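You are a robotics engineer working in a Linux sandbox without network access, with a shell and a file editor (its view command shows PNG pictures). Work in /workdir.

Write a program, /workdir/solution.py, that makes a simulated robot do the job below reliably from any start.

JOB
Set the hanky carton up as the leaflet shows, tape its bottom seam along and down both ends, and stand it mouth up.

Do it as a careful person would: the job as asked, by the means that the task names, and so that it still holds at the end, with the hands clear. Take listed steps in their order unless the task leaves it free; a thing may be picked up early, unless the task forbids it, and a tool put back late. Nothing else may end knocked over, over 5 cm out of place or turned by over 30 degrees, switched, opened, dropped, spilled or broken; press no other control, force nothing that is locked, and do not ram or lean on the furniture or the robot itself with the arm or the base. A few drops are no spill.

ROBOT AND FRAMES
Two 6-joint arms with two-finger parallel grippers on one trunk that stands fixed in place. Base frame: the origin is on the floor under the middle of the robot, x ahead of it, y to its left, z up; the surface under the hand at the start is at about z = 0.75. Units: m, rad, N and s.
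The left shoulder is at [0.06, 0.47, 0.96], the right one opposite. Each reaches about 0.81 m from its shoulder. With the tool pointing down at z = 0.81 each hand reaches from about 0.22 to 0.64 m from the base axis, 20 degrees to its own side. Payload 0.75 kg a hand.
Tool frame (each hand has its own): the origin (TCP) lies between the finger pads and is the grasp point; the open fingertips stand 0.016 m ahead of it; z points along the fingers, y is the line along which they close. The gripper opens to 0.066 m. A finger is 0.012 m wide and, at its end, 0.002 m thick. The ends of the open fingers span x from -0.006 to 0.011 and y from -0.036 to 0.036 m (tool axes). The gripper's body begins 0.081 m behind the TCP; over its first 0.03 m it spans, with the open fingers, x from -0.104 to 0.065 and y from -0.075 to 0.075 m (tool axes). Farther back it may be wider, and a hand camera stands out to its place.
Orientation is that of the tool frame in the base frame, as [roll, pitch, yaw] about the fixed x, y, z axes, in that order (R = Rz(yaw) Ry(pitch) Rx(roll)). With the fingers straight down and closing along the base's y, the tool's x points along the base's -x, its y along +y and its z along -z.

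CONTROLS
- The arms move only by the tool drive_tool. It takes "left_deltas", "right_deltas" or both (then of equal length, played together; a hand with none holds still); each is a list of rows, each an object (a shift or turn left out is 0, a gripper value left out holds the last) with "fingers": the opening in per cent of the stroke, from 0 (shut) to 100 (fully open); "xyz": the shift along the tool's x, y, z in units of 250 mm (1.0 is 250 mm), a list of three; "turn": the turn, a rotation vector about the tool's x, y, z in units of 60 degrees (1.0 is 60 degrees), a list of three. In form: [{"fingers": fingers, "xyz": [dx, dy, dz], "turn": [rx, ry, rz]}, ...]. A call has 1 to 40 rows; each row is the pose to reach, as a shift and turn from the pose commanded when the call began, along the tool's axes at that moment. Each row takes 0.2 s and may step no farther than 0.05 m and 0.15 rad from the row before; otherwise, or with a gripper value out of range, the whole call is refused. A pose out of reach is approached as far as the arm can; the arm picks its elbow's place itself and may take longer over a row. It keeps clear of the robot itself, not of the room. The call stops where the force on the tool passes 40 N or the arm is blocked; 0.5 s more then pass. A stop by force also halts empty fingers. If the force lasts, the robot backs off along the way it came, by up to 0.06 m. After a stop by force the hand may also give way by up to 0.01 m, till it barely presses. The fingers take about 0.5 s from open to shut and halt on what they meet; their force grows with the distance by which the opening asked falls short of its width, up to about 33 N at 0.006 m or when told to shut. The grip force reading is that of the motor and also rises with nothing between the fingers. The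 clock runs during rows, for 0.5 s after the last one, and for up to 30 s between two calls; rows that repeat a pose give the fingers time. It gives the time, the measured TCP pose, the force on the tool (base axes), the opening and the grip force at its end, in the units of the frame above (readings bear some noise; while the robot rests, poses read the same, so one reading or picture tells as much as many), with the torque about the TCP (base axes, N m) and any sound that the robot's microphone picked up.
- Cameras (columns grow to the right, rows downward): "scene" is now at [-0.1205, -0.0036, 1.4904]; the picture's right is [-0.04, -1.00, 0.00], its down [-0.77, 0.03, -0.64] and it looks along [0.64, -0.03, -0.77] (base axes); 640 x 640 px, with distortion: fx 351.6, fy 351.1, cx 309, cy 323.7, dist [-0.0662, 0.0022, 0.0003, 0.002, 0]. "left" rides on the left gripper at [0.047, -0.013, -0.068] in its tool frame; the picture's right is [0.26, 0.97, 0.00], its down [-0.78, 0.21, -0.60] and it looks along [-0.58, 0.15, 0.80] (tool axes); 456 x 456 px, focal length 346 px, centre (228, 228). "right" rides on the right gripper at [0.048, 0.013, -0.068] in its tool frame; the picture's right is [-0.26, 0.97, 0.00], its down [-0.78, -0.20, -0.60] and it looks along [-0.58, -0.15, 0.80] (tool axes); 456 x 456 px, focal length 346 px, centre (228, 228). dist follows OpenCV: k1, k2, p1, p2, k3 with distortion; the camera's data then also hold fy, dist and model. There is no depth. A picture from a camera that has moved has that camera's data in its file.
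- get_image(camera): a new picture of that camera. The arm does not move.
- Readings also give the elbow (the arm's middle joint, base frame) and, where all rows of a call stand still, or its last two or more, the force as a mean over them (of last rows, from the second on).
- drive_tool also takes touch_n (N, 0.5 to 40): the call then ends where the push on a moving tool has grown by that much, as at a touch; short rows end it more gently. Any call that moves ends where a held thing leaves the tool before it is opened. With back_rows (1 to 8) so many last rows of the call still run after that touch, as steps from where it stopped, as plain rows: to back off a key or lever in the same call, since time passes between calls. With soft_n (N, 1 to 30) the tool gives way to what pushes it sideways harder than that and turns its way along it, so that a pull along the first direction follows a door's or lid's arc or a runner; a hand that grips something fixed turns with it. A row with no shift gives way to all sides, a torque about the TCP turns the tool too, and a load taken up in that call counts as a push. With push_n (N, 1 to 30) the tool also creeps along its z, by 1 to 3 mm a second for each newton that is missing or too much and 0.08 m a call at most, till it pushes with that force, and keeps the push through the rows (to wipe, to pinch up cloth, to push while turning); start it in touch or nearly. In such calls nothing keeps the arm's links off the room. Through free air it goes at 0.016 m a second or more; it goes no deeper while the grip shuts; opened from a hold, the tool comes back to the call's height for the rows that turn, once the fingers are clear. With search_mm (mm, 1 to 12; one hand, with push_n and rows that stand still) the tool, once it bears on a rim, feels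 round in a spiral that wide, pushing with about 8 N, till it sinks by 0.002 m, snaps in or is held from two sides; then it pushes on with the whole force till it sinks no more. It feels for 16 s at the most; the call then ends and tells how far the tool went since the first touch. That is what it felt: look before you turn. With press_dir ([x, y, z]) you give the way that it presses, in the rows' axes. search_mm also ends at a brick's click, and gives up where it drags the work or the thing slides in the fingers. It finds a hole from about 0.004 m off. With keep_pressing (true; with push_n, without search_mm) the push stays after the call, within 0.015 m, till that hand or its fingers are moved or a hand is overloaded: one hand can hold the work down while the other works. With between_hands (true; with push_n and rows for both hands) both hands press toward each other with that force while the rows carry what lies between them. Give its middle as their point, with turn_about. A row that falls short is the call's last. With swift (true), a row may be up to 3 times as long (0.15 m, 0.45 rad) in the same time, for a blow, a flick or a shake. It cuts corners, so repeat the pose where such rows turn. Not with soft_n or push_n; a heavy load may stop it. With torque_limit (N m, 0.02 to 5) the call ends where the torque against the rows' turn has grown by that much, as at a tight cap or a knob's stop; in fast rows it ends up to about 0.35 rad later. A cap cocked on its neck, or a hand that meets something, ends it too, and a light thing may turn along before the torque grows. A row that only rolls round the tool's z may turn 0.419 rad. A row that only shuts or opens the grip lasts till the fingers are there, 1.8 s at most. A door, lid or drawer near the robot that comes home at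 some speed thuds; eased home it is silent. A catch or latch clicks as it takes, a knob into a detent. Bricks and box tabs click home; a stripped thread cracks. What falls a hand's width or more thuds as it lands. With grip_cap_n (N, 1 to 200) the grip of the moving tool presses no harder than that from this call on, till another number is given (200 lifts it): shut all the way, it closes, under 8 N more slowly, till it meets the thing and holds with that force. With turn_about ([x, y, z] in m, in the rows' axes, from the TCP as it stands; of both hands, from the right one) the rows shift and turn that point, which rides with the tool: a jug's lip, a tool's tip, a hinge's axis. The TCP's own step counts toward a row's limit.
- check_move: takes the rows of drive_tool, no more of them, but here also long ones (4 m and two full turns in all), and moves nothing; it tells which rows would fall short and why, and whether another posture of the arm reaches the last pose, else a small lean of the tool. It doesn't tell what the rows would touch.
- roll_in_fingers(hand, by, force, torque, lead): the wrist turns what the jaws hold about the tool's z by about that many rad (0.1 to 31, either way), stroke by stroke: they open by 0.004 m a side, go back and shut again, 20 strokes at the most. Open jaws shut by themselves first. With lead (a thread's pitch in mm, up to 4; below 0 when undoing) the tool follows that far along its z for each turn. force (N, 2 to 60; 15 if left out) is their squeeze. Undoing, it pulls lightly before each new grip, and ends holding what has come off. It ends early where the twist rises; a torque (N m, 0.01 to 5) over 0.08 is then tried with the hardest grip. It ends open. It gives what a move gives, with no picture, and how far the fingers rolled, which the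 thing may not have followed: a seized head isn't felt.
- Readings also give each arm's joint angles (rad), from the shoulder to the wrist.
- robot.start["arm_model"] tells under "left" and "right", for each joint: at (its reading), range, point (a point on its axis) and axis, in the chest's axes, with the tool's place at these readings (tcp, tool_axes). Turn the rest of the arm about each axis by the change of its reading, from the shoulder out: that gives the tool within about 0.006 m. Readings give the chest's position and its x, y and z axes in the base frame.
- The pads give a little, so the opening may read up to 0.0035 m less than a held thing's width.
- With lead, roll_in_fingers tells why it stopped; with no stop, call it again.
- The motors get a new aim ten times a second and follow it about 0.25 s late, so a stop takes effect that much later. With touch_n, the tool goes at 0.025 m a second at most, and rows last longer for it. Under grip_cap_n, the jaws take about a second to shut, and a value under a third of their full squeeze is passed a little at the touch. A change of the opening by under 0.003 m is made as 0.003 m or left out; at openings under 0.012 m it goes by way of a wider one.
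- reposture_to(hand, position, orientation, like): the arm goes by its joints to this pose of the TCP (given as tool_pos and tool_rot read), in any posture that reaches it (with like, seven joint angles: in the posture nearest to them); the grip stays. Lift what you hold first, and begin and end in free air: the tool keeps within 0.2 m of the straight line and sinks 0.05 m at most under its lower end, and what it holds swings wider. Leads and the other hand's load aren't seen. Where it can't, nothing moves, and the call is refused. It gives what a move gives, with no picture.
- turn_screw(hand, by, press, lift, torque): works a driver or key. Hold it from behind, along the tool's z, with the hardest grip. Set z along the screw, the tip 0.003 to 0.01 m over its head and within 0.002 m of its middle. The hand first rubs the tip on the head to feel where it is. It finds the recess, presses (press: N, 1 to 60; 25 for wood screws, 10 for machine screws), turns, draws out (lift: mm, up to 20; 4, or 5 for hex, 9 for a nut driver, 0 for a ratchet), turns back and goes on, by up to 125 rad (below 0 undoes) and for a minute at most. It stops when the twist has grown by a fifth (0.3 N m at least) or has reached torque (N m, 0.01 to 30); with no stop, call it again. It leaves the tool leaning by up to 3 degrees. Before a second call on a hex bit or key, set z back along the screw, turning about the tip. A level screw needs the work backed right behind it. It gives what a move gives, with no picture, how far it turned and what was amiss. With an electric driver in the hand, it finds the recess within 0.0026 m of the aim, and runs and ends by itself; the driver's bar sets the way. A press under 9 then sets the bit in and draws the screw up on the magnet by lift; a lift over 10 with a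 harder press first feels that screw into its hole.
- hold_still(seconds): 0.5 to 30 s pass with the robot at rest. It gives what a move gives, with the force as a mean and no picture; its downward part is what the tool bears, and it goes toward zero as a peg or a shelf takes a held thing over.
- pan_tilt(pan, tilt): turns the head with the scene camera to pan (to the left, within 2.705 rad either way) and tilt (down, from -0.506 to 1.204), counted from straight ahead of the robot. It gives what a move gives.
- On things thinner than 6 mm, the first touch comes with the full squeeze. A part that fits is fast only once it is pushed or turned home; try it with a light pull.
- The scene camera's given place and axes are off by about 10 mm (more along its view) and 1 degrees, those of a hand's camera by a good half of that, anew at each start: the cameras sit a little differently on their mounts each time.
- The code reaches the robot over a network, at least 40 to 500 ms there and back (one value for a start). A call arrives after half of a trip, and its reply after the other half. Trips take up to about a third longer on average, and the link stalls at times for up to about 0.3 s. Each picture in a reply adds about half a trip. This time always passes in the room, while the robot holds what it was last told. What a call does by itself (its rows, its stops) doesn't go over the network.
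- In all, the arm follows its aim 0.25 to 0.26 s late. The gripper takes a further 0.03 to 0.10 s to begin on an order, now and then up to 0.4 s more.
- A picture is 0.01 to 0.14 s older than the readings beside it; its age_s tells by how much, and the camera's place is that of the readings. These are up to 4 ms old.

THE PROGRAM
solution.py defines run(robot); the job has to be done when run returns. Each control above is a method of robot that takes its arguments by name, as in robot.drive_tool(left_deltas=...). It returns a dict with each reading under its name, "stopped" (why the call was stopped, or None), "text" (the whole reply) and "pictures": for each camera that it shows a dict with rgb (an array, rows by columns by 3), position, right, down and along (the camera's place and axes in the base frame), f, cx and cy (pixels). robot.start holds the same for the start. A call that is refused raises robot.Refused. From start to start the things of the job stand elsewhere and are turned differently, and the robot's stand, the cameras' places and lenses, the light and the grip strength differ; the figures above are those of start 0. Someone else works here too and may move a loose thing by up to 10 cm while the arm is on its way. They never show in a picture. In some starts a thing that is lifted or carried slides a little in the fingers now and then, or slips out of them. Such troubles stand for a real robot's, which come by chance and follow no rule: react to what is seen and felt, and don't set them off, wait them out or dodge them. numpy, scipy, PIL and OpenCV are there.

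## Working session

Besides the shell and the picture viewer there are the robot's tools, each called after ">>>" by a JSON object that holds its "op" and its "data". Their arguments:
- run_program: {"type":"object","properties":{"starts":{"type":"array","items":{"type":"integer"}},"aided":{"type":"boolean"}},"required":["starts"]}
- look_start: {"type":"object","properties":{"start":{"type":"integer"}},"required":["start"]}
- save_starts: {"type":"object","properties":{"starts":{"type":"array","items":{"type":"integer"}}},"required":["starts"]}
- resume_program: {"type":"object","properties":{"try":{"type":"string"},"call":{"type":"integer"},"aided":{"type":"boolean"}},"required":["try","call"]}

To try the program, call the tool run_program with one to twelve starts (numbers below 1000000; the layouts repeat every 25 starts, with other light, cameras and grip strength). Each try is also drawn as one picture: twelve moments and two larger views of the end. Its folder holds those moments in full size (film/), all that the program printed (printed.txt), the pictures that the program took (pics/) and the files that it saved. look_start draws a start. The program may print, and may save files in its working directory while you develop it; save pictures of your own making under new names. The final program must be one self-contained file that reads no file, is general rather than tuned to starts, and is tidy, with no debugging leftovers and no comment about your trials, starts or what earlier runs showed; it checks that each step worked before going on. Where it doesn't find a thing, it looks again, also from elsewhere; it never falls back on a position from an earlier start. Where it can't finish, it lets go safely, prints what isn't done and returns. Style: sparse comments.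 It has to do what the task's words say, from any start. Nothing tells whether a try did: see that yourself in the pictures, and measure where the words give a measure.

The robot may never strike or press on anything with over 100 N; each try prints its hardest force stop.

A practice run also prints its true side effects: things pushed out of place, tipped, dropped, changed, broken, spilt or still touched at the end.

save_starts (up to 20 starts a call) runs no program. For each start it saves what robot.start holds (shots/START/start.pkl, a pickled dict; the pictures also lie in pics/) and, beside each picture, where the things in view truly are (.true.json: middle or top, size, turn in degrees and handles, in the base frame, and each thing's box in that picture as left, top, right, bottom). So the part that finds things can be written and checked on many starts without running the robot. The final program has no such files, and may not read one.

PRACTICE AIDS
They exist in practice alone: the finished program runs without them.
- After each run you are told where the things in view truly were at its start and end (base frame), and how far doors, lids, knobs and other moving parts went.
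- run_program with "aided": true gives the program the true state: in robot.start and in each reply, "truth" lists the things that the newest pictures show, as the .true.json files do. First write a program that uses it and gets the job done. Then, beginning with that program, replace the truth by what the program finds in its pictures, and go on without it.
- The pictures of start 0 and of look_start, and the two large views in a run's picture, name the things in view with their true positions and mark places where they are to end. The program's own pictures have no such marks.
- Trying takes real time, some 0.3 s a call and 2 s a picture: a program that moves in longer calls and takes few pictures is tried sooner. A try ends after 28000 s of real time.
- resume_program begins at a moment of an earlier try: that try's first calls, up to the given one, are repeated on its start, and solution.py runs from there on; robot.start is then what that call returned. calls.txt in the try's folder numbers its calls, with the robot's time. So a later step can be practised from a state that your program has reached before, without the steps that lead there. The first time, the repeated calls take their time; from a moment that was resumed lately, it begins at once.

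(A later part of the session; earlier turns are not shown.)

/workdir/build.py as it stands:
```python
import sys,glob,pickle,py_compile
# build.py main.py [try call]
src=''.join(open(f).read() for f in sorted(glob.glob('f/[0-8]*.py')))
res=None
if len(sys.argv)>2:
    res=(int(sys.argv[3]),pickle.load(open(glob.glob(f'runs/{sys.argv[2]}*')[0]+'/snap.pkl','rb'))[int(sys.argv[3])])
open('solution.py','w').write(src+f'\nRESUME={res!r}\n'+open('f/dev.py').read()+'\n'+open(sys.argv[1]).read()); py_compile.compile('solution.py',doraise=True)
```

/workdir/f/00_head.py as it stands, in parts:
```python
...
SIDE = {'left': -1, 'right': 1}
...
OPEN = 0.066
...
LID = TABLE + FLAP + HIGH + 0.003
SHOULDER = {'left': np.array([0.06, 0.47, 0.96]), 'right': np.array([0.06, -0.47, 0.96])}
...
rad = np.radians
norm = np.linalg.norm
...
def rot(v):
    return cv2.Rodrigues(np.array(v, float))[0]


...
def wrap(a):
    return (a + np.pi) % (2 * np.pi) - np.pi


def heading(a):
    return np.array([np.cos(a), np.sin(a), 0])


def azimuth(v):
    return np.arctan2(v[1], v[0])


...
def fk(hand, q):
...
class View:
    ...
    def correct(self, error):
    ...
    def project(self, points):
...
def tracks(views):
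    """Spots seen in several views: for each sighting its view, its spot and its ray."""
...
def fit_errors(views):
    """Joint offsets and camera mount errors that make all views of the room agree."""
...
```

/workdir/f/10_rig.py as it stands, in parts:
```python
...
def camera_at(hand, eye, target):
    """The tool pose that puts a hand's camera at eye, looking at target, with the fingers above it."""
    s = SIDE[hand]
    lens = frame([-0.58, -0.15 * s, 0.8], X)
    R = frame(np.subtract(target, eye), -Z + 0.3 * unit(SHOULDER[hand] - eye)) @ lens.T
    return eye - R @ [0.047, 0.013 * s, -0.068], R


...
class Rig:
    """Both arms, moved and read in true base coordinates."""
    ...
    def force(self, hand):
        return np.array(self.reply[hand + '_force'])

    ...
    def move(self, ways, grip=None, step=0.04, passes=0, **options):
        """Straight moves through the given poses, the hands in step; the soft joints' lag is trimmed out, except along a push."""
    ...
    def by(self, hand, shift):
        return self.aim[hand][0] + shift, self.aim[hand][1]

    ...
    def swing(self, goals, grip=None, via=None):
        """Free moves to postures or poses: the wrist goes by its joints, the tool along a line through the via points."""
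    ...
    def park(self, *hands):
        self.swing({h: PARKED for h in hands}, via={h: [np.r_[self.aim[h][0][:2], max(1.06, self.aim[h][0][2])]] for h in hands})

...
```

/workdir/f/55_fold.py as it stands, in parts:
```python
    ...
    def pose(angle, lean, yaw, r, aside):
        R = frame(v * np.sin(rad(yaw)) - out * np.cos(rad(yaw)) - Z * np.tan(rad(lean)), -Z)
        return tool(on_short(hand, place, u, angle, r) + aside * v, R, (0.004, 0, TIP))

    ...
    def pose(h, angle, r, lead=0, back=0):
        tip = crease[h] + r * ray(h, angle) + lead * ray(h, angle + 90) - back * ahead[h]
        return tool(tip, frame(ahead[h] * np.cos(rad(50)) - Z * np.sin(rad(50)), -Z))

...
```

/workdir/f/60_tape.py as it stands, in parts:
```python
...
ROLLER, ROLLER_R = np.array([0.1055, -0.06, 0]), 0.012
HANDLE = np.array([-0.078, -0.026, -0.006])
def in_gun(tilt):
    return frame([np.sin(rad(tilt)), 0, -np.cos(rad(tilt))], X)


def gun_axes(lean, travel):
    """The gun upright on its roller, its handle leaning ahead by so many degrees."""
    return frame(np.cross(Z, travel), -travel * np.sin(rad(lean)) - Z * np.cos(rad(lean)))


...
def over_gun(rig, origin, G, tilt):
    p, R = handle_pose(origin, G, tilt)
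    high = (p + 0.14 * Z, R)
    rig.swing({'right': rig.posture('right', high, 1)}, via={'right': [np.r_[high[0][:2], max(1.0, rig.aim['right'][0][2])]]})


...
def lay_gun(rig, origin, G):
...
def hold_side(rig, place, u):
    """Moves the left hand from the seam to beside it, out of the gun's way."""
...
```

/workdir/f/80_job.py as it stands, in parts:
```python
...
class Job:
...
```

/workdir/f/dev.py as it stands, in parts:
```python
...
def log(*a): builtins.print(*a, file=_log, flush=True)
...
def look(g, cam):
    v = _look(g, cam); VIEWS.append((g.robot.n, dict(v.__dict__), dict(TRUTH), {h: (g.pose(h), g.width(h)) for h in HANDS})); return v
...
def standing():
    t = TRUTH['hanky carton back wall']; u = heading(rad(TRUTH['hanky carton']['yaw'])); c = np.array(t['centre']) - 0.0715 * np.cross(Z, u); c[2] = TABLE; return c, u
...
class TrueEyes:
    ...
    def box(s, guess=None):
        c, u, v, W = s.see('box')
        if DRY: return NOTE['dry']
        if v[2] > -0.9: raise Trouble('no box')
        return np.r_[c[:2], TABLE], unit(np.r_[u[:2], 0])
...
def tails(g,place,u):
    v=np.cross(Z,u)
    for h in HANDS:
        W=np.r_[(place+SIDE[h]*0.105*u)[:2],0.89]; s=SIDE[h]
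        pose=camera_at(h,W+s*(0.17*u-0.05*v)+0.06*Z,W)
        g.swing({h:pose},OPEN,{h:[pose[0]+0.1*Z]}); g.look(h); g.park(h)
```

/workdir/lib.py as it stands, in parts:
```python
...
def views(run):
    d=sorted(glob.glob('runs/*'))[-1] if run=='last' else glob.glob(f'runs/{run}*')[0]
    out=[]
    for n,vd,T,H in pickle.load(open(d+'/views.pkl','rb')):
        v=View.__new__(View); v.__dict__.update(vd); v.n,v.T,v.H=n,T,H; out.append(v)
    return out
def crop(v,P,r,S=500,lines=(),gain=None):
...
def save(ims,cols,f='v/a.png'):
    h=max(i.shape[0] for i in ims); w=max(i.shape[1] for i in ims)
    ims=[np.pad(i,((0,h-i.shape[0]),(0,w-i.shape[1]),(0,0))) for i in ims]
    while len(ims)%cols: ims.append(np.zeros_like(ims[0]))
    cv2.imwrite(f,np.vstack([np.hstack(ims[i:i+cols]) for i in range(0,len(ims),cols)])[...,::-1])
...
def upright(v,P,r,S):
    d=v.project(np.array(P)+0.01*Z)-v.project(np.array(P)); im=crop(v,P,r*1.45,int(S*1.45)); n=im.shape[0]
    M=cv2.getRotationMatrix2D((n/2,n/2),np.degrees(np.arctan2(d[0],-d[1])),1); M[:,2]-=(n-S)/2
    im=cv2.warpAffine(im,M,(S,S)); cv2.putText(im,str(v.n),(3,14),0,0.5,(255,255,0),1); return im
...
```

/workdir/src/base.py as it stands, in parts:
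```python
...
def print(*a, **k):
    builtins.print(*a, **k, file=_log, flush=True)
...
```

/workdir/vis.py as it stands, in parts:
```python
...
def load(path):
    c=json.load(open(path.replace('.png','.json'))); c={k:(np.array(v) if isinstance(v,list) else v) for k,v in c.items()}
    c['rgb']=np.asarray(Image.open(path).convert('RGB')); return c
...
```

```bash
cd /workdir && cat > chk3.py <<'E'
from lib import *
from scipy.optimize import least_squares
def mm(v): return '[' + ' '.join(f'{x*1000:.1f}' for x in v) + ']'
def grav(h,q):
    p,R,J=fk(h,q); t=np.zeros(6)
    w=p-0.2*R[:,2]; e=SHOULDER[h]+rot(Z*SIDE[h]*q[0])@rot(Y*q[1])@np.array([0.06,0,0.3])
    for P,m,n in ((p-0.1*R[:,2],0.9,6),(w,0.6,3),(e,1.0,2)):
        F=-9.8*m*Z; t[:n]+=(np.r_[F,np.cross(P-p,F)]@J)[:n]
    return t
D={}
for d in ('047_start10','048_start10','047_start6','048_start6'):
    V=views(d)[:17]; err,_,_=fit_errors(V)
    for v in V: v.correct(err[v.name])
    view,spot,local=tracks(V)
    for it in range(2):
        eyes=np.array([v.p for v in V])[view]; rays=np.einsum('nij,nj->ni',np.array([v.R for v in V])[view],local); keep=np.zeros(len(spot),bool)
        for s in np.unique(spot):
            k=np.flatnonzero(spot==s); M=np.eye(3)-rays[k,:,None]*rays[k,None]
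            p=np.linalg.solve(M.sum(0)+1e-9*np.eye(3),np.einsum('nij,nj->i',M,eyes[k])); dd=p-eyes[k]
            keep[k]=(350*norm(np.cross(rays[k],dd),axis=1)/norm(dd,axis=1)).max()<2.5 and (dd*rays[k]).sum(1).min()>0.08
        view,spot,local=view[keep],np.unique(spot[keep],return_inverse=True)[1],local[keep]
    D[d]=([dict(name=v.name,q=v.q,p=v.told_p,R=v.told_R,g=None if v.q is None else grav(v.name,v.q)) for v in V],view,spot,local,err)
pickle.dump(D,open('ba.pkl','wb'))
E
python3 chk3.py; cat > chk4.py <<'E'
from lib import *
from scipy.optimize import least_squares
def mm(v): return '[' + ' '.join(f'{x*1000:.1f}' for x in v) + ']'
D=pickle.load(open('ba.pkl','rb'))
def solve(d,j23,flex,back,shoulder,nameq=''):
    V,view,spot,local,err=D[d]; gather=coo_matrix((np.ones(len(spot)),(spot,np.arange(len(spot))))).tocsr()
    one=np.r_[[0.005]*3,[0.008]*3,0.025,j23,j23,0.06,0.035,0.04,flex,back,[shoulder]*3]; n=len(one)
    spread=np.r_[one,one,[0.01]*3,[0.02]*3]; free=spread>0
    last={}
    for v in V:
        if v['q'] is not None: v['dir']=np.sign(v['q']-last.get(v['name'],v['q'])); last[v['name']]=v['q']
    wt=[np.ones(len(spot))]
    def f(y,out=False):
        x=np.zeros(len(spread)); x[free]=y*spread[free]; E=[];Rs=[]
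        for v in V:
            p,R=v['p'],v['R']
            if v['q'] is None: e=x[2*n:]
            else:
                e=x[:n] if v['name']=='left' else x[n:2*n]
                p0,R0,_=fk(v['name'],v['q']); p1,R1,_=fk(v['name'],v['q']+e[6:12]+e[12:18]*v['g']+e[18:24]*np.tanh(v['g']/0.05))
                p,R=p1+R1@R0.T@(p-p0)+e[24:],R1@R0.T@R
            E.append(p+R@e[:3]); Rs.append(R@rot(e[3:6]))
        eyes=np.array(E)[view]; rays=np.einsum('nij,nj->ni',np.array(Rs)[view],local)
        M=(np.eye(3)-rays[:,:,None]*rays[:,None])*wt[0][:,None,None]
        A=(gather@M.reshape(-1,9)).reshape(-1,3,3)+1e-9*np.eye(3); P=np.linalg.solve(A,(gather@np.einsum('nij,nj->ni',M,eyes))[...,None])[...,0]
        dd=P[spot]-eyes; far=np.maximum((dd*rays).sum(1),0.01); e=350*np.cross(rays,dd)/far[:,None]
        if out: wt[0]=1/np.maximum(far,0.08)**2; return x,P,norm(e,axis=1)
        r=(e**2).sum(1)/0.25; return np.r_[(e/0.5*np.sqrt(np.log1p(r)/(r+1e-9))[:,None]).ravel(),y]
    x0=np.r_[err['left'],np.zeros(n-12),err['right'],np.zeros(n-12),err['scene']]; y=x0[free]/spread[free]; f(y,True)
    r=least_squares(f,y,max_nfev=12); x,P,e=f(r.x,True)
    k=P[(abs(P[:,2]-0.76)<0.012)&(P[:,0]<0.65)&(abs(P[:,1])<0.35)]
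    print(d,f'cost {2*r.cost:.0f} med {np.median(e):.3f} z {np.median(k[:,2])*1000:.1f}',*[f"| {np.degrees(e[6:12]).round(1)} {np.degrees(e[12:18][flex>0]).round(2)} {np.degrees(e[18:24][back>0]).round(2)} {mm(e[24:]) if shoulder else ''}" for e in (x[:n],x[n:2*n])])
z6=np.zeros(6); m=np.array([0,1,1,1,1,0])
for name,a in (('base',(0.002,z6,z6,0)),('j23',(0.03,z6,z6,0)),('flex',(0.002,0.01*m,z6,0)),('j23+flex',(0.03,0.01*m,z6,0)),('j23+back',(0.03,z6,0.01*m,0)),('j23+sh',(0.03,z6,z6,0.005))):
    print(name)
    for d in ('048_start10','048_start6'): solve(d,*a)
E
python3 chk4.py
```

```text
base
048_start10 cost 1342 med 0.284 z 758.8 | [ 1.3  0.7 -0.4 -2.  -0.9  0.9] [] []  | [-0.7  0.2  0.5  0.4  1.3 -0.4] [] [] 
048_start6 cost 1985 med 0.361 z 762.9 | [ 2.1  0.3 -0.2 -5.2 -2.   1.5] [] []  | [-0.2  0.2 -0.4 -0.7  1.1 -2.4] [] [] 
j23
048_start10 cost 1260 med 0.279 z 758.5 | [ 1.3  0.9 -0.5 -2.  -0.9  0.9] [] []  | [-0.7  0.2  0.4  0.4  1.3 -0.5] [] [] 
048_start6 cost 1955 med 0.364 z 762.6 | [ 2.1  0.3 -0.3 -5.2 -2.   1.5] [] []  | [-0.2  0.3 -0.4 -0.7  1.1 -2.5] [] [] 
flex
048_start10 cost 1223 med 0.255 z 759.6 | [ 1.3  0.3 -0.2 -2.  -1.   0.9] [0.02 0.01 0.08 0.13] []  | [-0.6  0.2  0.6  0.4  1.3 -0.4] [-0.01 -0.03 -0.03 -0.16] [] 
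048_start6 cost 1755 med 0.317 z 761.9 | [ 2.2 -0.1  0.  -5.2 -2.   1.5] [ 0.02  0.02  0.14 -0.06] []  | [-0.   0.1 -0.2 -0.7  1.  -2.4] [ 0.   -0.01  0.27  0.1 ] [] 
j23+flex
048_start10 cost 1154 med 0.244 z 758.9 | [ 1.4  0.8 -0.6 -2.  -0.9  1. ] [0.01 0.04 0.06 0.08] []  | [-0.7  0.2  0.8  0.5  1.3 -0.4] [-0.   -0.06  0.08 -0.14] [] 
048_start6 cost 1749 med 0.315 z 761.7 | [ 2.2 -0.1  0.  -5.2 -2.   1.5] [ 0.02  0.02  0.15 -0.04] []  | [ 0.   0.2 -0.3 -0.7  1.  -2.5] [-0.   -0.    0.23  0.09] [] 
j23+back
048_start10 cost 1238 med 0.267 z 757.8 | [ 1.3  0.8 -0.4 -2.  -0.9  1. ] [] [ 0.09 -0.04  0.03  0.01]  | [-0.7  0.3  0.4  0.4  1.3 -0.4] [] [0.03 0.05 0.04 0.01] 
048_start6 cost 1830 med 0.336 z 761.6 | [ 2.2  0.3 -0.2 -5.2 -2.   1.6] [] [ 0.04 -0.02  0.07  0.01]  | [-0.2  0.3 -0.2 -0.7  1.1 -2.5] [] [ 0.03 -0.03  0.09 -0.04] 
j23+sh
048_start10 cost 1249 med 0.277 z 758.5 | [ 1.   0.8 -0.4 -2.  -0.9  0.9] [] [] [-1.8 -1.2 -1.5] | [-0.5  0.3  0.4  0.4  1.3 -0.5] [] [] [2.0 -0.6 0.3]
048_start6 cost 1875 med 0.340 z 760.8 | [ 2.   0.3 -0.4 -5.2 -1.9  1.5] [] [] [-2.7 1.2 -1.5] | [ 0.3  0.2 -0.4 -0.7  1.1 -2.5] [] [] [2.3 -3.6 -2.3]
```

```bash
cd /workdir && cat >> f/dev.py <<'E'
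from scipy.optimize import least_squares
def true_held(g):
    g.look('scene'); t=TRUTH['blue tape gun']; p,R=g.pose('right'); G0=R@in_gun(30).T; O0=p-G0@HANDLE
    def f(x):
        G=G0@rot(x[3:]); O=O0+G0@x[:3]
        return np.r_[(O+G@[-0.035,-0.0095,0]-t['centre'])/0.0005,(O+G@[-0.1287,-0.0258,0]-t['handles'][0])/0.0005,(np.degrees(np.arccos(G[2,2]))-t['tilt'])/0.4,np.degrees(wrap(azimuth(G[:,0])-rad(t['yaw'])))*norm(G[:2,0])**2/0.5,x[3:]/0.1]
    x=least_squares(f,np.zeros(6)+1e-3).x; O,G=O0+G0@x[:3],G0@rot(x[3:])
    log('   held: shift',mm(x[:3]+np.cross(x[3:],HANDLE)),'rot',np.degrees(x[3:]).round(1))
    return O,G
def rollerlog(g,place,u):
    O,G=true_held(g); c,u=standing(); B=np.c_[-u,np.cross(Z,u),Z]
    log('   roller',mm((O+G@ROLLER-np.r_[c[:2],LID])@B),'axis',np.degrees(G[:,2]@B)[[0,2]].round(1),'lean',round(np.degrees(np.arctan2(G[:,0]@u,-G[2,0]))),g.heard)
E
cat > m/c.py <<'E'
def main(robot):
    g=Rig(robot); j=Job(g); place,u=j.eyes.box()
    O,G=true_held(g); p,R=g.pose('right'); Rg=G.T@R; pg=(p-O)@G
    def go(down,force,off,yaw,lean=-35,passes=0):
        roller=np.r_[place[:2],LID]+u*(0.108+0.012+off)-down*Z; G=rot(Z*rad(yaw))@gun_axes(lean,-u)
        g.move({'right':(roller+G@(pg-ROLLER),G@Rg),'left':g.aim['left']},step=0.005,passes=passes,push={'right':-force*u,'left':-6*Z+force*u/2}); rollerlog(g,place,u)
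    for yaw in (-8,-5,-3,-1.5,0,1.5):
        log('yaw',yaw)
        go(0.04,0,0.012,yaw,passes=1); go(0.04,3,0,yaw); go(0.04,7,0,yaw)
        if g.heard: break
E
python3 build.py m/c.py 055 154
```

```text
(no output)
```

>>> {"op": "resume_program", "data": {"try": "055_start10", "call": 154, "aided": true}}

```text
start 10: the program ran to its end; ended at 217 s after 10 calls; force stops 0; side effects: hanky carton back bottom is still touched; hanky carton front bottom is still touched; tape gun is still touched; picture: runs/056_start10/film.png
truly, at the start (base frame, m): hanky carton middle [0.376, -0.07, 0.751], turned -81.0 degrees; hanky carton left wall middle [0.37, -0.036, 0.757], turned to 2.0 degrees (shut 90.0, open 0.0); hanky carton left bottom flap middle [0.284, -0.049, 0.757], turned to 0.0 degrees (shut 90.0, open 0.0); hanky carton left top flap middle [0.456, -0.022, 0.757], turned to 0.0 degrees (shut 90.0, open 0.0); hanky carton front bottom flap middle [0.287, -0.085, 0.751], turned to 0.0 degrees (shut 90.0, open 0.0); hanky carton front top flap middle [0.465, -0.056, 0.751], turned to 0.0 degrees (shut 90.0, open 0.0); hanky carton back bottom flap middle [0.309, -0.223, 0.76], turned to 0.0 degrees (shut 90.0, open 0.0); hanky carton back wall middle [0.398, -0.208, 0.76], turned to 178.0 degrees (shut 90.0, open 0.0); hanky carton back top flap middle [0.487, -0.194, 0.76], turned to 0.0 degrees (shut 90.0, open 0.0); marker pen middle [0.555, 0.275, 0.759], turned 7.0 degrees; carton leaflet middle [0.714, -0.073, 0.883], turned -81.0 degrees; new tape roll middle [0.555, 0.365, 0.774], turned -90.0 degrees; blue tape gun middle [0.413, -0.455, 0.779], turned -8.0 degrees
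truly, at the end (base frame, m): hanky carton middle [0.364, -0.133, 0.88], turned -40.0 degrees; hanky carton left bottom flap middle [0.355, -0.032, 0.927], turned to 91.5 degrees (shut 90.0, open 0.0); blue tape gun middle [0.581, -0.254, 0.98], turned 130.0 degrees; hanky carton left wall middle [0.33, -0.01, 0.875], turned to 89.1 degrees (shut 90.0, open 0.0); hanky carton back bottom flap middle [0.433, -0.051, 0.935], turned to 90.4 degrees (shut 90.0, open 0.0); hanky carton front bottom flap middle [0.385, -0.104, 0.934], turned to 90.4 degrees (shut 90.0, open 0.0); hanky carton right bottom flap middle [0.463, -0.123, 0.934], turned to 91.1 degrees (shut 90.0, open 0.0); hanky carton left top flap middle [0.333, -0.013, 0.788], turned to 0.0 degrees (shut 90.0, open 0.0); hanky carton front top flap middle [0.367, -0.135, 0.79], turned to 1.5 degrees (shut 90.0, open 0.0); carton leaflet middle [0.714, -0.073, 0.883], turned -81.0 degrees; used tissue carton first short base flap middle [0.792, -0.457, 0.818], turned to -8.8 degrees (shut 90.0, open 0.0); flat cup carton first short base flap middle [0.764, -0.471, 0.786], turned to 0.1 degrees (shut 90.0, open 0.0); flat biscuit carton first short base flap middle [0.78, -0.47, 0.792], turned to 0.1 degrees (shut 90.0, open 0.0); used tissue carton second long base flap middle [0.789, -0.48, 0.808], turned to -0.0 degrees (shut 90.0, open 0.0); flat tea carton first short base flap middle [0.768, -0.473, 0.774], turned to 0.1 degrees (shut 90.0, open 0.0); flat biscuit carton second long base flap middle [0.777, -0.499, 0.789], turned to 0.0 degrees (shut 90.0, open 0.0)
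truly, parts that move: hanky carton left wall turns from 90 (shut) to 0 (open) degrees: 2 at the start, 2 to 89.1 on the way, 89.1 at the end; hanky carton left bottom flap turns from 90 (shut) to 0 (open) degrees: 0 at the start, 0 to 91.5 on the way, 91.5 at the end; hanky carton left top flap turns from 90 (shut) to 0 (open) degrees: 0 at the start, 0 to 0 on the way, 0 at the end; hanky carton front bottom flap turns from 90 (shut) to 0 (open) degrees: 0 at the start, 0 to 90.4 on the way, 90.4 at the end; hanky carton front top flap turns from 90 (shut) to 0 (open) degrees: 0 at the start, 0 to 1.5 on the way, 1.5 at the end; hanky carton back bottom flap turns from 90 (shut) to 0 (open) degrees: 0 at the start, 0 to 90.4 on the way, 90.4 at the end; hanky carton back wall turns from 90 (shut) to 0 (open) degrees: 178 at the start, 90.9 to 178 on the way, 90.9 at the end; hanky carton back top flap turns from 90 (shut) to 0 (open) degrees: 0 at the start, 0 to 0 on the way, 0 at the end
```

```bash
cd /workdir && ./L | sed 's/W=.*rB=[0-9]*//; s/l\[.*F\[.*\]  / /' | grep -v held
```

```text
/workdir/runs/056_start10
155 see gun [602 -238 982] 130.0 95
156 212s see box [414 -82 875] -42 v[-0. -0. -1.]  
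yaw -8
159 215s m r[595 -269 1016] e[-0 -0 1] F[8 0 -5]  [368 -137 875] -40/90
   roller [-128 -3 -39] axis [9.9 0. ] lean -35 []
161 216s m r[588 -266 1015] e[2 -5 0] F[9 -1 -4]  [367 -136 877] -40/90
   roller [-122 -4 -39] axis [10.5 -0. ] lean -35 []
163 217s m r[585 -261 1016] e[-1 -0 1] F[1 -4 -4]  [364 -133 880] -40/90
   roller [-121 -3 -38] axis [10.4 -0. ] lean -35 ['rip']
```

```bash
cd /workdir && python3 - <<'E'
from lib import *
im=cv2.imread('runs/053_start10/film.png')[...,::-1]; print(im.shape)
V=views('054'); R=[v for v in V if v.name=='scene' and v.n in (157,160,163,166,169,173,176)]
save([crop(v,[0.47,-0.13,0.95],50,400) for v in R],4)
cv2.imwrite('v/b.png',im[int(im.shape[0]*0.5):,:,::-1])
E
```

```text
(1000, 1280, 3)
```

View /workdir/v/a.png

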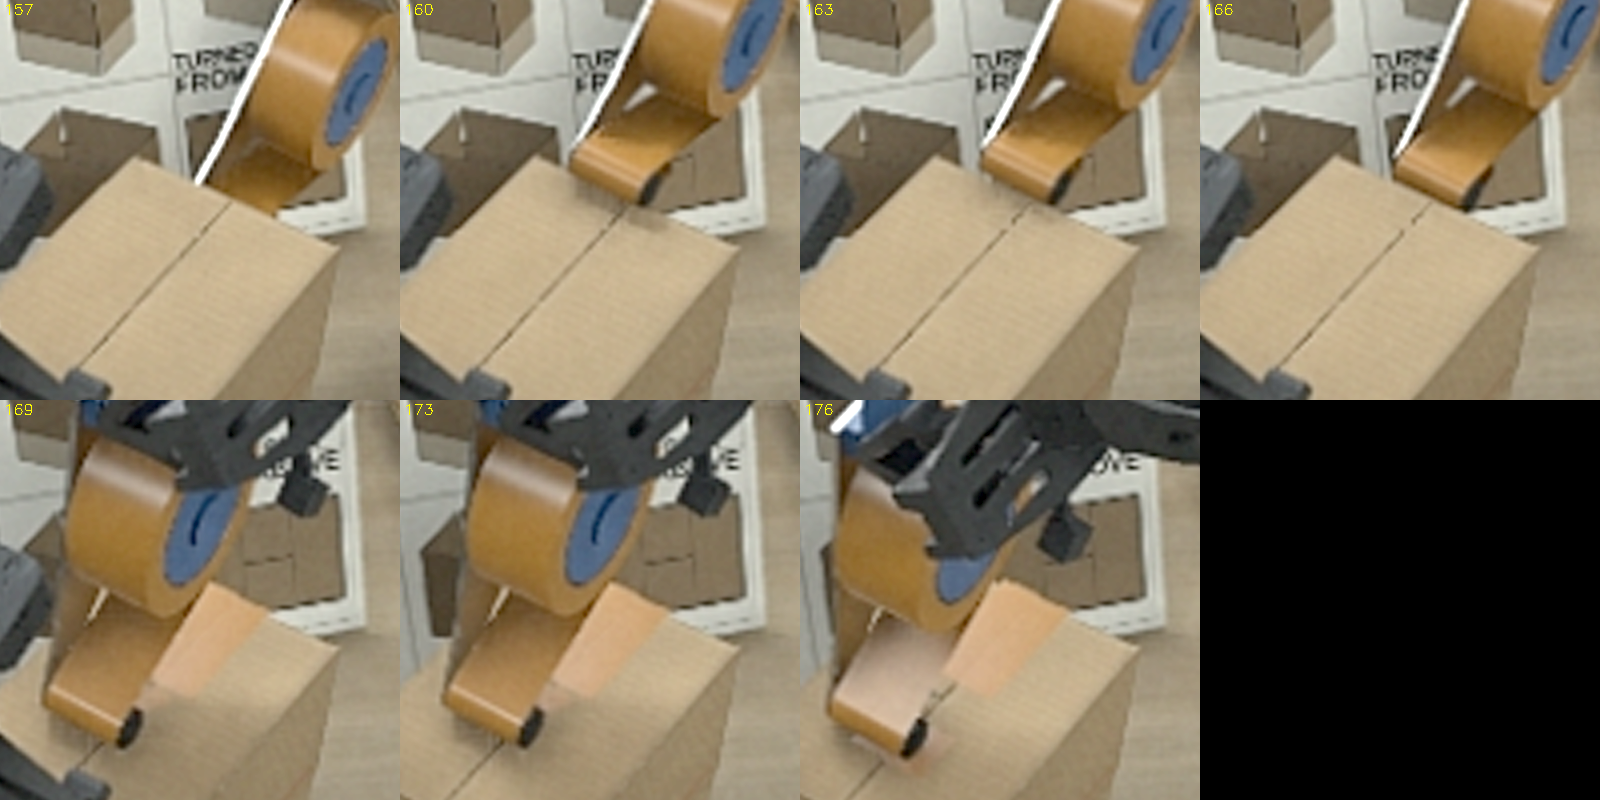

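View /workdir/v/b.png

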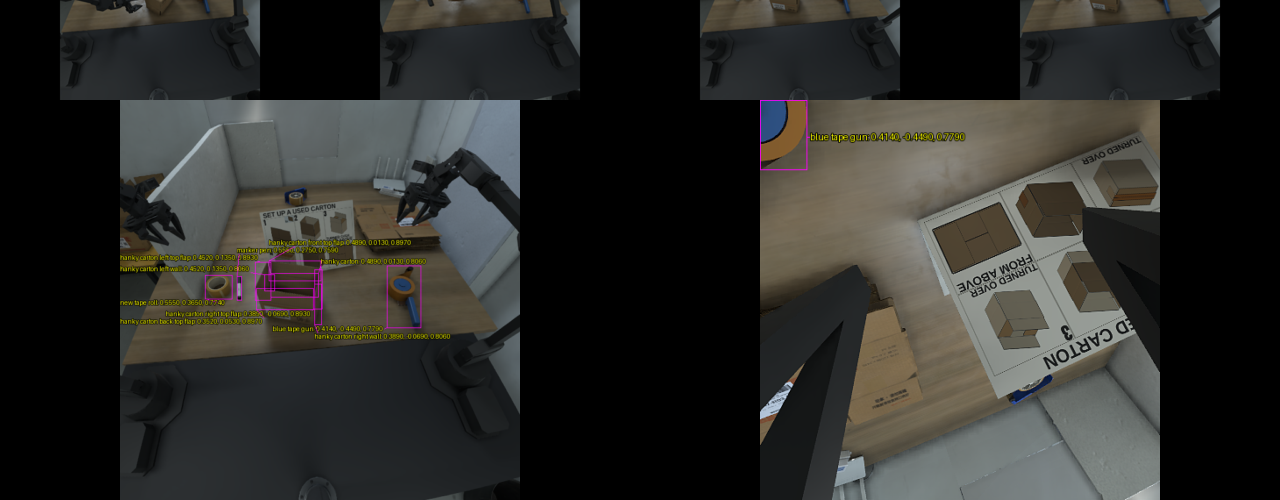

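```bash
cd /workdir && cat > m/c.py <<'E'
def main(robot):
    g=Rig(robot); j=Job(g); place,u=j.eyes.box(); v=np.cross(Z,u)
    tails(g,place,u)
    W=np.r_[(place+0.1*u)[:2],LID]
    pose=camera_at('right',W-0.15*v+0.04*u+0.025*Z,W)
    g.swing({'right':pose},OPEN,{'right':[pose[0]+0.1*Z]}); g.look('right')
    W=np.r_[(place-0.1*u)[:2],LID]
    pose=camera_at('left',W+0.15*v-0.04*u+0.025*Z,W)
    g.swing({'left':pose},OPEN,{'left':[pose[0]+0.1*Z]}); g.look('left')
E
python3 build.py m/c.py 053 178
```

```text
(no output)
```

>>> {"op": "resume_program", "data": {"try": "053_start10", "call": 178, "aided": true}}

```text
start 10: the program ran to its end; ended at 300 s after 12 calls; force stops 0; side effects: hanky carton back is still touched; picture: runs/057_start10/film.png
truly, at the start (base frame, m): hanky carton middle [0.376, -0.07, 0.751], turned -81.0 degrees; hanky carton left wall middle [0.37, -0.036, 0.757], turned to 2.0 degrees (shut 90.0, open 0.0); hanky carton left bottom flap middle [0.284, -0.049, 0.757], turned to 0.0 degrees (shut 90.0, open 0.0); hanky carton left top flap middle [0.456, -0.022, 0.757], turned to 0.0 degrees (shut 90.0, open 0.0); hanky carton front bottom flap middle [0.287, -0.085, 0.751], turned to 0.0 degrees (shut 90.0, open 0.0); hanky carton front top flap middle [0.465, -0.056, 0.751], turned to 0.0 degrees (shut 90.0, open 0.0); hanky carton back bottom flap middle [0.309, -0.223, 0.76], turned to 0.0 degrees (shut 90.0, open 0.0); hanky carton back wall middle [0.398, -0.208, 0.76], turned to 178.0 degrees (shut 90.0, open 0.0); hanky carton back top flap middle [0.487, -0.194, 0.76], turned to 0.0 degrees (shut 90.0, open 0.0); marker pen middle [0.555, 0.275, 0.759], turned 7.0 degrees; carton leaflet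 middle [0.714, -0.073, 0.883], turned -81.0 degrees; new tape roll middle [0.555, 0.365, 0.774], turned -90.0 degrees; blue tape gun middle [0.413, -0.455, 0.779], turned -8.0 degrees
truly, at the end (base frame, m): hanky carton middle [0.366, -0.141, 0.875], turned -40.0 degrees; hanky carton right bottom flap middle [0.467, -0.133, 0.926], turned to 92.0 degrees (shut 90.0, open 0.0); hanky carton right wall middle [0.494, -0.156, 0.875], turned to 89.1 degrees (shut 90.0, open 0.0); hanky carton left bottom flap middle [0.358, -0.041, 0.926], turned to 91.6 degrees (shut 90.0, open 0.0); hanky carton left wall middle [0.332, -0.018, 0.875], turned to 89.1 degrees (shut 90.0, open 0.0); hanky carton front bottom flap middle [0.389, -0.114, 0.93], turned to 90.3 degrees (shut 90.0, open 0.0); hanky carton back bottom flap middle [0.437, -0.06, 0.93], turned to 90.4 degrees (shut 90.0, open 0.0); hanky carton back wall middle [0.46, -0.033, 0.875], turned to 90.9 degrees (shut 90.0, open 0.0); hanky carton right top flap middle [0.494, -0.156, 0.788], turned to 0.2 degrees (shut 90.0, open 0.0); hanky carton left top flap middle [0.332, -0.018, 0.788], turned to 0.0 degrees (shut 90.0, open 0.0); hanky carton front top flap middle [0.367, -0.14, 0.785], turned to 1.9 degrees (shut 90.0, open 0.0); blue tape gun middle [0.414, -0.449, 0.779], turned -9.0 degrees; carton leaflet middle [0.714, -0.073, 0.883], turned -81.0 degrees; marker pen middle [0.555, 0.275, 0.759], turned 7.0 degrees; new tape roll middle [0.555, 0.365, 0.774], turned -90.0 degrees; flat cup carton first short base flap middle [0.764, -0.471, 0.786], turned to 0.1 degrees (shut 90.0, open 0.0)
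truly, parts that move: hanky carton left wall turns from 90 (shut) to 0 (open) degrees: 2 at the start, 2 to 89.1 on the way, 89.1 at the end; hanky carton left bottom flap turns from 90 (shut) to 0 (open) degrees: 0 at the start, 0 to 92.4 on the way, 91.6 at the end; hanky carton left top flap turns from 90 (shut) to 0 (open) degrees: 0 at the start, 0 to 0 on the way, 0 at the end; hanky carton front bottom flap turns from 90 (shut) to 0 (open) degrees: 0 at the start, 0 to 90.5 on the way, 90.3 at the end; hanky carton front top flap turns from 90 (shut) to 0 (open) degrees: 0 at the start, 0 to 1.9 on the way, 1.9 at the end; hanky carton back bottom flap turns from 90 (shut) to 0 (open) degrees: 0 at the start, 0 to 90.5 on the way, 90.4 at the end; hanky carton back wall turns from 90 (shut) to 0 (open) degrees: 178 at the start, 90.9 to 178 on the way, 90.9 at the end; hanky carton back top flap turns from 90 (shut) to 0 (open) degrees: 0 at the start, -1 to 1.5 on the way, -1 at the end
```

```bash
cd /workdir && python3 - <<'E'
from lib import *
V=[v for v in views('last') if v.name!='scene']; c=np.array([0.415,-0.083,0.925]); u=heading(rad(-41))
save([upright(v,c+SIDE[v.name]*0.1*u,150,400) for v in V],4)
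E
```

```text
(no output)
```

View /workdir/v/a.png

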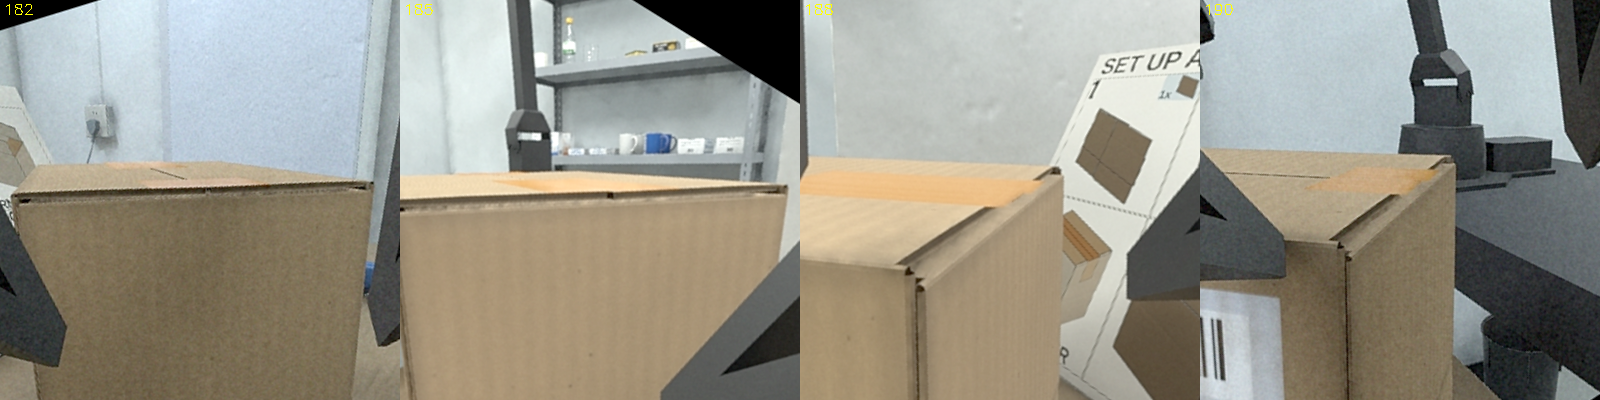

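```bash
cd /workdir && cat > m/c.py <<'E'
def main(robot):
    g=Rig(robot); j=Job(g); place,u=j.eyes.box(); v=np.cross(Z,u)
    O,G=true_held(g); p,R=g.pose('right'); Rg=G.T@R; pg=(p-O)@G
    def go(along,up,lean,fu,fz,passes=0,step=0.005,brace=None):
        roller=np.r_[place[:2],LID]-u*along+up*Z; G=gun_axes(lean,-u); w={'right':(roller+G@(pg-ROLLER),G@Rg)}; pu={'right':-fu*u-fz*Z}
        if brace is not None: w['left']=g.aim['left']; pu['left']=-6*Z+brace*u
        g.heard.clear(); QUIET[0]=True; g.move(w,step=step,passes=passes,push=pu); log(g.robot.n,'go',mm([along,up]),lean,'f',fu,fz,'F',mm([g.force('right')@u/1000,g.force('right')[2]/1000])); rollerlog(g,place,u)
    go(-0.132,-0.03,-35,0,0,passes=1)
    for f in (1,2,3,4,6,8,10):
        go(-0.12,-0.03,-35,f,0,brace=f/2)
        if g.heard: break
    go(-0.12,-0.015,-35,f,0,brace=f/2); go(-0.12,0,-35,f,0,brace=f/2); go(-0.116,0.01,-35,3,0,brace=1); go(-0.105,0.016,-35,1,0,brace=0); go(-0.098,0.014,-35,0,0); go(-0.098,0.012,-35,0,5)
    for a,l in ((-0.08,-29),(-0.06,-23),(-0.04,-17),(-0.02,-11),(0,-5),(0.02,0)): go(a,0.012,l,0,5)
    g.move({'left': [g.by('left', 0.02 * Z - 0.01 * u), g.by('left', 0.05 * Z - 0.09 * u + 0.13 * v)]}, step=0.025)
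    for a,l in ((0.035,9),(0.05,18),(0.065,27),(0.08,36),(0.095,45)): go(a,0.012,l,0,5)
    hold_side(g,place,u)
    go(0.104,0.012,48,0,4); go(0.118,0.011,50,0,1); go(0.127,0,52,0,0); go(0.126,-0.012,54,0,0); go(0.12,-0.012,54,-5,0,step=0.002)
    for d in (0.03,0.05,0.07): go(0.12,-d,55,-5,0)
    for l in (48,42,36,30):
        go(0.12,-0.07,l,-5,0,step=0.003)
        if 'snap' in g.heard: break
    go(0.15,-0.07,l,0,0)
    g.move({'left': g.by('left', 0.04 * Z + 0.03 * Y)}); g.park('left')
    g.move({'right': [g.by('right', 0.07 * Z - 0.04 * Y), g.by('right', 0.11 * Z - 0.2 * Y)]}, step=0.008)
    rest=NOTE['home']; over_gun(g,*rest,30); lay_gun(g,*rest); g.park('right'); g.look('scene'); tails(g,place,u)
E
python3 build.py m/c.py 055 154; cat > tl.py <<'E'
from lib import *
V=views(sys.argv[1] if len(sys.argv)>1 else 'last'); t=V[-1].T; u=heading(rad(t['hanky carton']['yaw'])); c=(np.array(t['hanky carton']['centre'])+t['hanky carton back wall']['centre'])/2
H=[v for v in V if v.name!='scene'][-2:]
def wall(v):
    s=SIDE[v.name]; a,b=np.meshgrid(np.arange(-0.08,0.08,0.0004),np.arange(0.02,-0.14,-0.0004)); P=np.r_[c[:2],LID]+s*0.1075*u+s*a[...,None]*np.cross(Z,u)+b[...,None]*Z
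    im=cv2.remap(v.rgb,v.project(P).astype(np.float32),None,cv2.INTER_LINEAR); im=(255*np.clip(im*(235/np.percentile(v.rgb,99))/255,0,1)**0.7).astype(np.uint8)
    for k in range(0,12): cv2.line(im,(0,50+25*k),(12+10*(k%5==0),50+25*k),(255,0,0),1)
    return im
save([crop([v for v in V if v.name=='scene'][-1],c+0.03*Z,85,400)]+[wall(v) for v in H],3)
E
```

```text
(no output)
```

>>> {"op": "resume_program", "data": {"try": "055_start10", "call": 154, "aided": true}}

```text
start 10: the program ran to its end; ended at 328 s after 97 calls; force stops 0; side effects: none; picture: runs/058_start10/film.png
truly, at the start (base frame, m): hanky carton middle [0.376, -0.07, 0.751], turned -81.0 degrees; hanky carton left wall middle [0.37, -0.036, 0.757], turned to 2.0 degrees (shut 90.0, open 0.0); hanky carton left bottom flap middle [0.284, -0.049, 0.757], turned to 0.0 degrees (shut 90.0, open 0.0); hanky carton left top flap middle [0.456, -0.022, 0.757], turned to 0.0 degrees (shut 90.0, open 0.0); hanky carton front bottom flap middle [0.287, -0.085, 0.751], turned to 0.0 degrees (shut 90.0, open 0.0); hanky carton front top flap middle [0.465, -0.056, 0.751], turned to 0.0 degrees (shut 90.0, open 0.0); hanky carton back bottom flap middle [0.309, -0.223, 0.76], turned to 0.0 degrees (shut 90.0, open 0.0); hanky carton back wall middle [0.398, -0.208, 0.76], turned to 178.0 degrees (shut 90.0, open 0.0); hanky carton back top flap middle [0.487, -0.194, 0.76], turned to 0.0 degrees (shut 90.0, open 0.0); marker pen middle [0.555, 0.275, 0.759], turned 7.0 degrees; carton leaflet middle [0.714, -0.073, 0.883], turned -81.0 degrees; new tape roll middle [0.555, 0.365, 0.774], turned -90.0 degrees; blue tape gun middle [0.413, -0.455, 0.779], turned -8.0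 degrees
truly, at the end (base frame, m): hanky carton middle [0.368, -0.137, 0.875], turned -40.0 degrees; hanky carton right bottom flap middle [0.47, -0.129, 0.925], turned to 93.1 degrees (shut 90.0, open 0.0); hanky carton front bottom flap middle [0.391, -0.11, 0.93], turned to 90.4 degrees (shut 90.0, open 0.0); hanky carton right wall middle [0.497, -0.152, 0.875], turned to 89.0 degrees (shut 90.0, open 0.0); hanky carton back bottom flap middle [0.44, -0.056, 0.93], turned to 90.5 degrees (shut 90.0, open 0.0); blue tape gun middle [0.413, -0.452, 0.779], turned -9.0 degrees; new tape roll middle [0.555, 0.365, 0.774], turned -90.0 degrees; hanky carton left bottom flap middle [0.361, -0.037, 0.926], turned to 92.2 degrees (shut 90.0, open 0.0); marker pen middle [0.555, 0.275, 0.759], turned 7.0 degrees; hanky carton right top flap middle [0.496, -0.152, 0.788], turned to 0.2 degrees (shut 90.0, open 0.0); hanky carton back wall middle [0.463, -0.029, 0.875], turned to 91.0 degrees (shut 90.0, open 0.0); hanky carton front top flap middle [0.369, -0.136, 0.785], turned to 1.3 degrees (shut 90.0, open 0.0); hanky carton left wall middle [0.334, -0.014, 0.875], turned to 89.0 degrees (shut 90.0, open 0.0)
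truly, parts that move: hanky carton left wall turns from 90 (shut) to 0 (open) degrees: 2 at the start, 2 to 89.1 on the way, 89 at the end; hanky carton left bottom flap turns from 90 (shut) to 0 (open) degrees: 0 at the start, 0 to 93 on the way, 92.2 at the end; hanky carton left top flap turns from 90 (shut) to 0 (open) degrees: 0 at the start, 0 to 0 on the way, 0 at the end; hanky carton front bottom flap turns from 90 (shut) to 0 (open) degrees: 0 at the start, 0 to 90.5 on the way, 90.4 at the end; hanky carton front top flap turns from 90 (shut) to 0 (open) degrees: 0 at the start, 0 to 1.8 on the way, 1.3 at the end; hanky carton back bottom flap turns from 90 (shut) to 0 (open) degrees: 0 at the start, 0 to 90.5 on the way, 90.5 at the end; hanky carton back wall turns from 90 (shut) to 0 (open) degrees: 178 at the start, 91 to 178 on the way, 91 at the end; hanky carton back top flap turns from 90 (shut) to 0 (open) degrees: 0 at the start, 0 to 1.7 on the way, 1.7 at the end
```

```bash
cd /workdir && ./L | grep -v 'held\|!!' | sed -z 's/\n   roller/  roller/g' | cut -c1-130; python3 tl.py
```

```text
/workdir/runs/058_start10
155 see gun [602 -238 982] 130.0 95
156 212s see box [414 -82 875] -42 v[-0. -0. -1.] W=89 bB=90 fB=90 lB=92 rB=91 
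159 go [-132 -30] -35 f 0 0 F [6 -5]  roller [-128 -5 -29] axis [1.4 0. ] lean -36 []
161 go [-120 -30] -35 f 1 0 F [6 -4]  roller [-120 -4 -30] axis [1.9 0. ] lean -35 []
163 go [-120 -30] -35 f 2 0 F [1 -7]  roller [-119 -6 -30] axis [1.3 0. ] lean -35 []
165 go [-120 -30] -35 f 3 0 F [1 -6]  roller [-118 -5 -27] axis [1.4 0. ] lean -35 []
167 go [-120 -30] -35 f 4 0 F [-0 -5]  roller [-115 -3 -24] axis [ 2. -0.] lean -36 []
169 go [-120 -30] -35 f 6 0 F [6 -2]  roller [-114 -2 -25] axis [1.4 0. ] lean -35 ['rip']
171 go [-120 -15] -35 f 6 0 F [6 -7]  roller [-113 -3 -24] axis [2.2 1. ] lean -35 []
173 go [-120 0] -35 f 6 0 F [5 -6]  roller [-112 -2 -3] axis [1.9 0. ] lean -35 ['rip']
175 go [-116 10] -35 f 3 0 F [1 -6]  roller [-100 -1 16] axis [1.5 0. ] lean -36 ['rip']
177 go [-105 16] -35 f 1 0 F [5 -4]  roller [-104 -0 13] axis [ 2.8 -0. ] lean -34 []
179 go [-98 14] -35 f 0 0 F [5 -4]  roller [-99 -1 12] axis [ 3.5 -0. ] lean -34 []
181 go [-98 12] -35 f 0 5 F [2 0]  roller [-99 -1 10] axis [ 3.5 -0. ] lean -34 []
183 go [-80 12] -29 f 0 5 F [3 2]  roller [-76 -7 10] axis [0.9 0.1] lean -31 ['rip']
185 go [-60 12] -23 f 0 5 F [3 4]  roller [-56 -1 10] axis [ 3. -0.] lean -24 ['rip']
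187 go [-40 12] -17 f 0 5 F [3 4]  roller [-38 -3 10] axis [2.1 0. ] lean -18 ['rip']
189 go [-20 12] -11 f 0 5 F [3 3]  roller [-16 2 11] axis [ 4.7 -0.4] lean -12 ['rip']
191 go [0 12] -5 f 0 5 F [3 3]  roller [5 2 11] axis [ 3.4 -0.9] lean -6 ['rip']
193 go [20 12] 0 f 0 5 F [2 3]  roller [22 2 11] axis [ 4.7 -0.9] lean -1 ['rip']
196 go [35 12] 9 f 0 5 F [2 1]  roller [37 -1 11] axis [ 2.6 -1. ] lean 8 ['rip']
198 go [50 12] 18 f 0 5 F [2 3]  roller [47 -1 11] axis [ 1.5 -0. ] lean 18 []
200 go [65 12] 27 f 0 5 F [3 2]  roller [60 -2 11] axis [1.6 0. ] lean 28 ['rip']
202 go [80 12] 36 f 0 5 F [3 2]  roller [73 -3 12] axis [2.1 0. ] lean 38 ['rip']
204 go [95 12] 45 f 0 5 F [3 2]  roller [92 -2 12] axis [1.9 0. ] lean 46 ['rip']
-- hold_side
209 go [104 12] 48 f 0 4 F [5 -0]  roller [103 -1 11] axis [ 2.1 -1. ] lean 49 []
211 go [118 11] 50 f 0 1 F [4 -6]  roller [123 -2 10] axis [ 2.1 -1. ] lean 49 []
213 go [127 0] 52 f 0 0 F [4 -5]  roller [128 -1 6] axis [ 2.1 -1. ] lean 52 []
215 go [126 -12] 54 f 0 0 F [-0 -2]  roller [126 1 -9] axis [ 1.7 -1. ] lean 54 []
217 go [120 -12] 54 f -5 0 F [-9 -4]  roller [120 -1 -15] axis [0.8 0. ] lean 55 ['rip']
219 go [120 -30] 55 f -5 0 F [-6 -2]  roller [121 1 -26] axis [ 1.4 -1. ] lean 54 ['rip']
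221 go [120 -50] 55 f -5 0 F [-6 -2]  roller [119 1 -48] axis [ 1.4 -1. ] lean 55 ['rip']
223 go [120 -70] 55 f -5 0 F [-4 -2]  roller [121 1 -70] axis [ 2.1 -1. ] lean 54 []
225 go [120 -70] 48 f -5 0 F [-8 -7]  roller [120 1 -74] axis [ 1.7 -1. ] lean 47 []
227 go [120 -70] 42 f -5 0 F [-10 -3]  roller [122 1 -67] axis [ 1.4 -1. ] lean 41 []
229 go [120 -70] 36 f -5 0 F [-9 -2]  roller [130 1 -66] axis [ 1.2 -1. ] lean 35 []
231 go [120 -70] 30 f -5 0 F [-10 -0]  roller [136 0 -64] axis [ 2.2 -1. ] lean 29 []
233 go [150 -70] 30 f 0 0 F [2 -5]  roller [160 -2 -73] axis [3.6 0. ] lean 27 []
-- lay_gun
```

View /workdir/v/a.png

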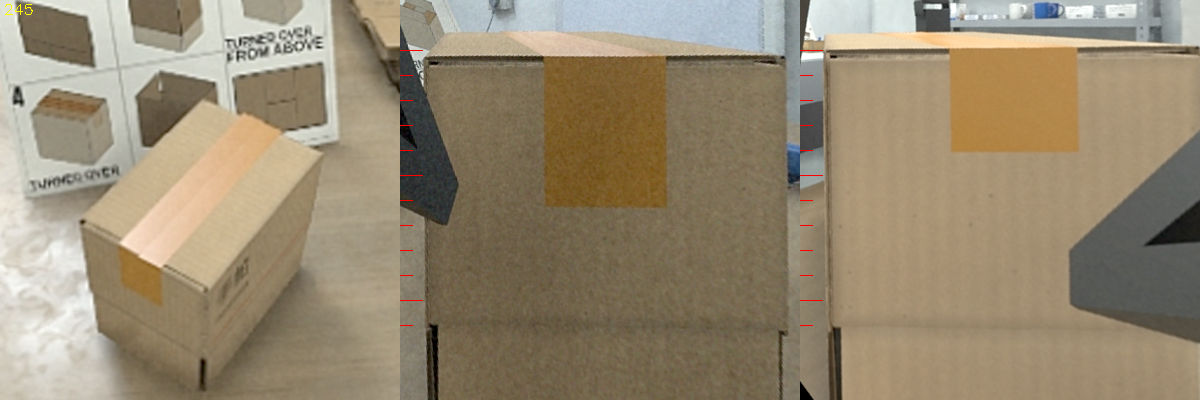

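```bash
cd /workdir && ./L | grep '!!'; sed -n '75,84p' runs/058_start10/calls.txt; python3 - <<'E'
from lib import *
S=[v for v in views('058') if v.name=='scene' and v.n in (224,226,228,230,232,234)]
save([crop(v,[0.31,0.01,0.90],55,400) for v in S],3)
E
```

```text
  !! 237 drive_tool heard: snap
75 108.8 s get_image
76 112.2 s drive_tool
77 112.9 s drive_tool
78 113.7 s drive_tool
79 114.8 s drive_tool
80 115.8 s drive_tool
81 116.8 s drive_tool
82 117.9 s drive_tool
83 119.1 s drive_tool
84 120.8 s drive_tool
```

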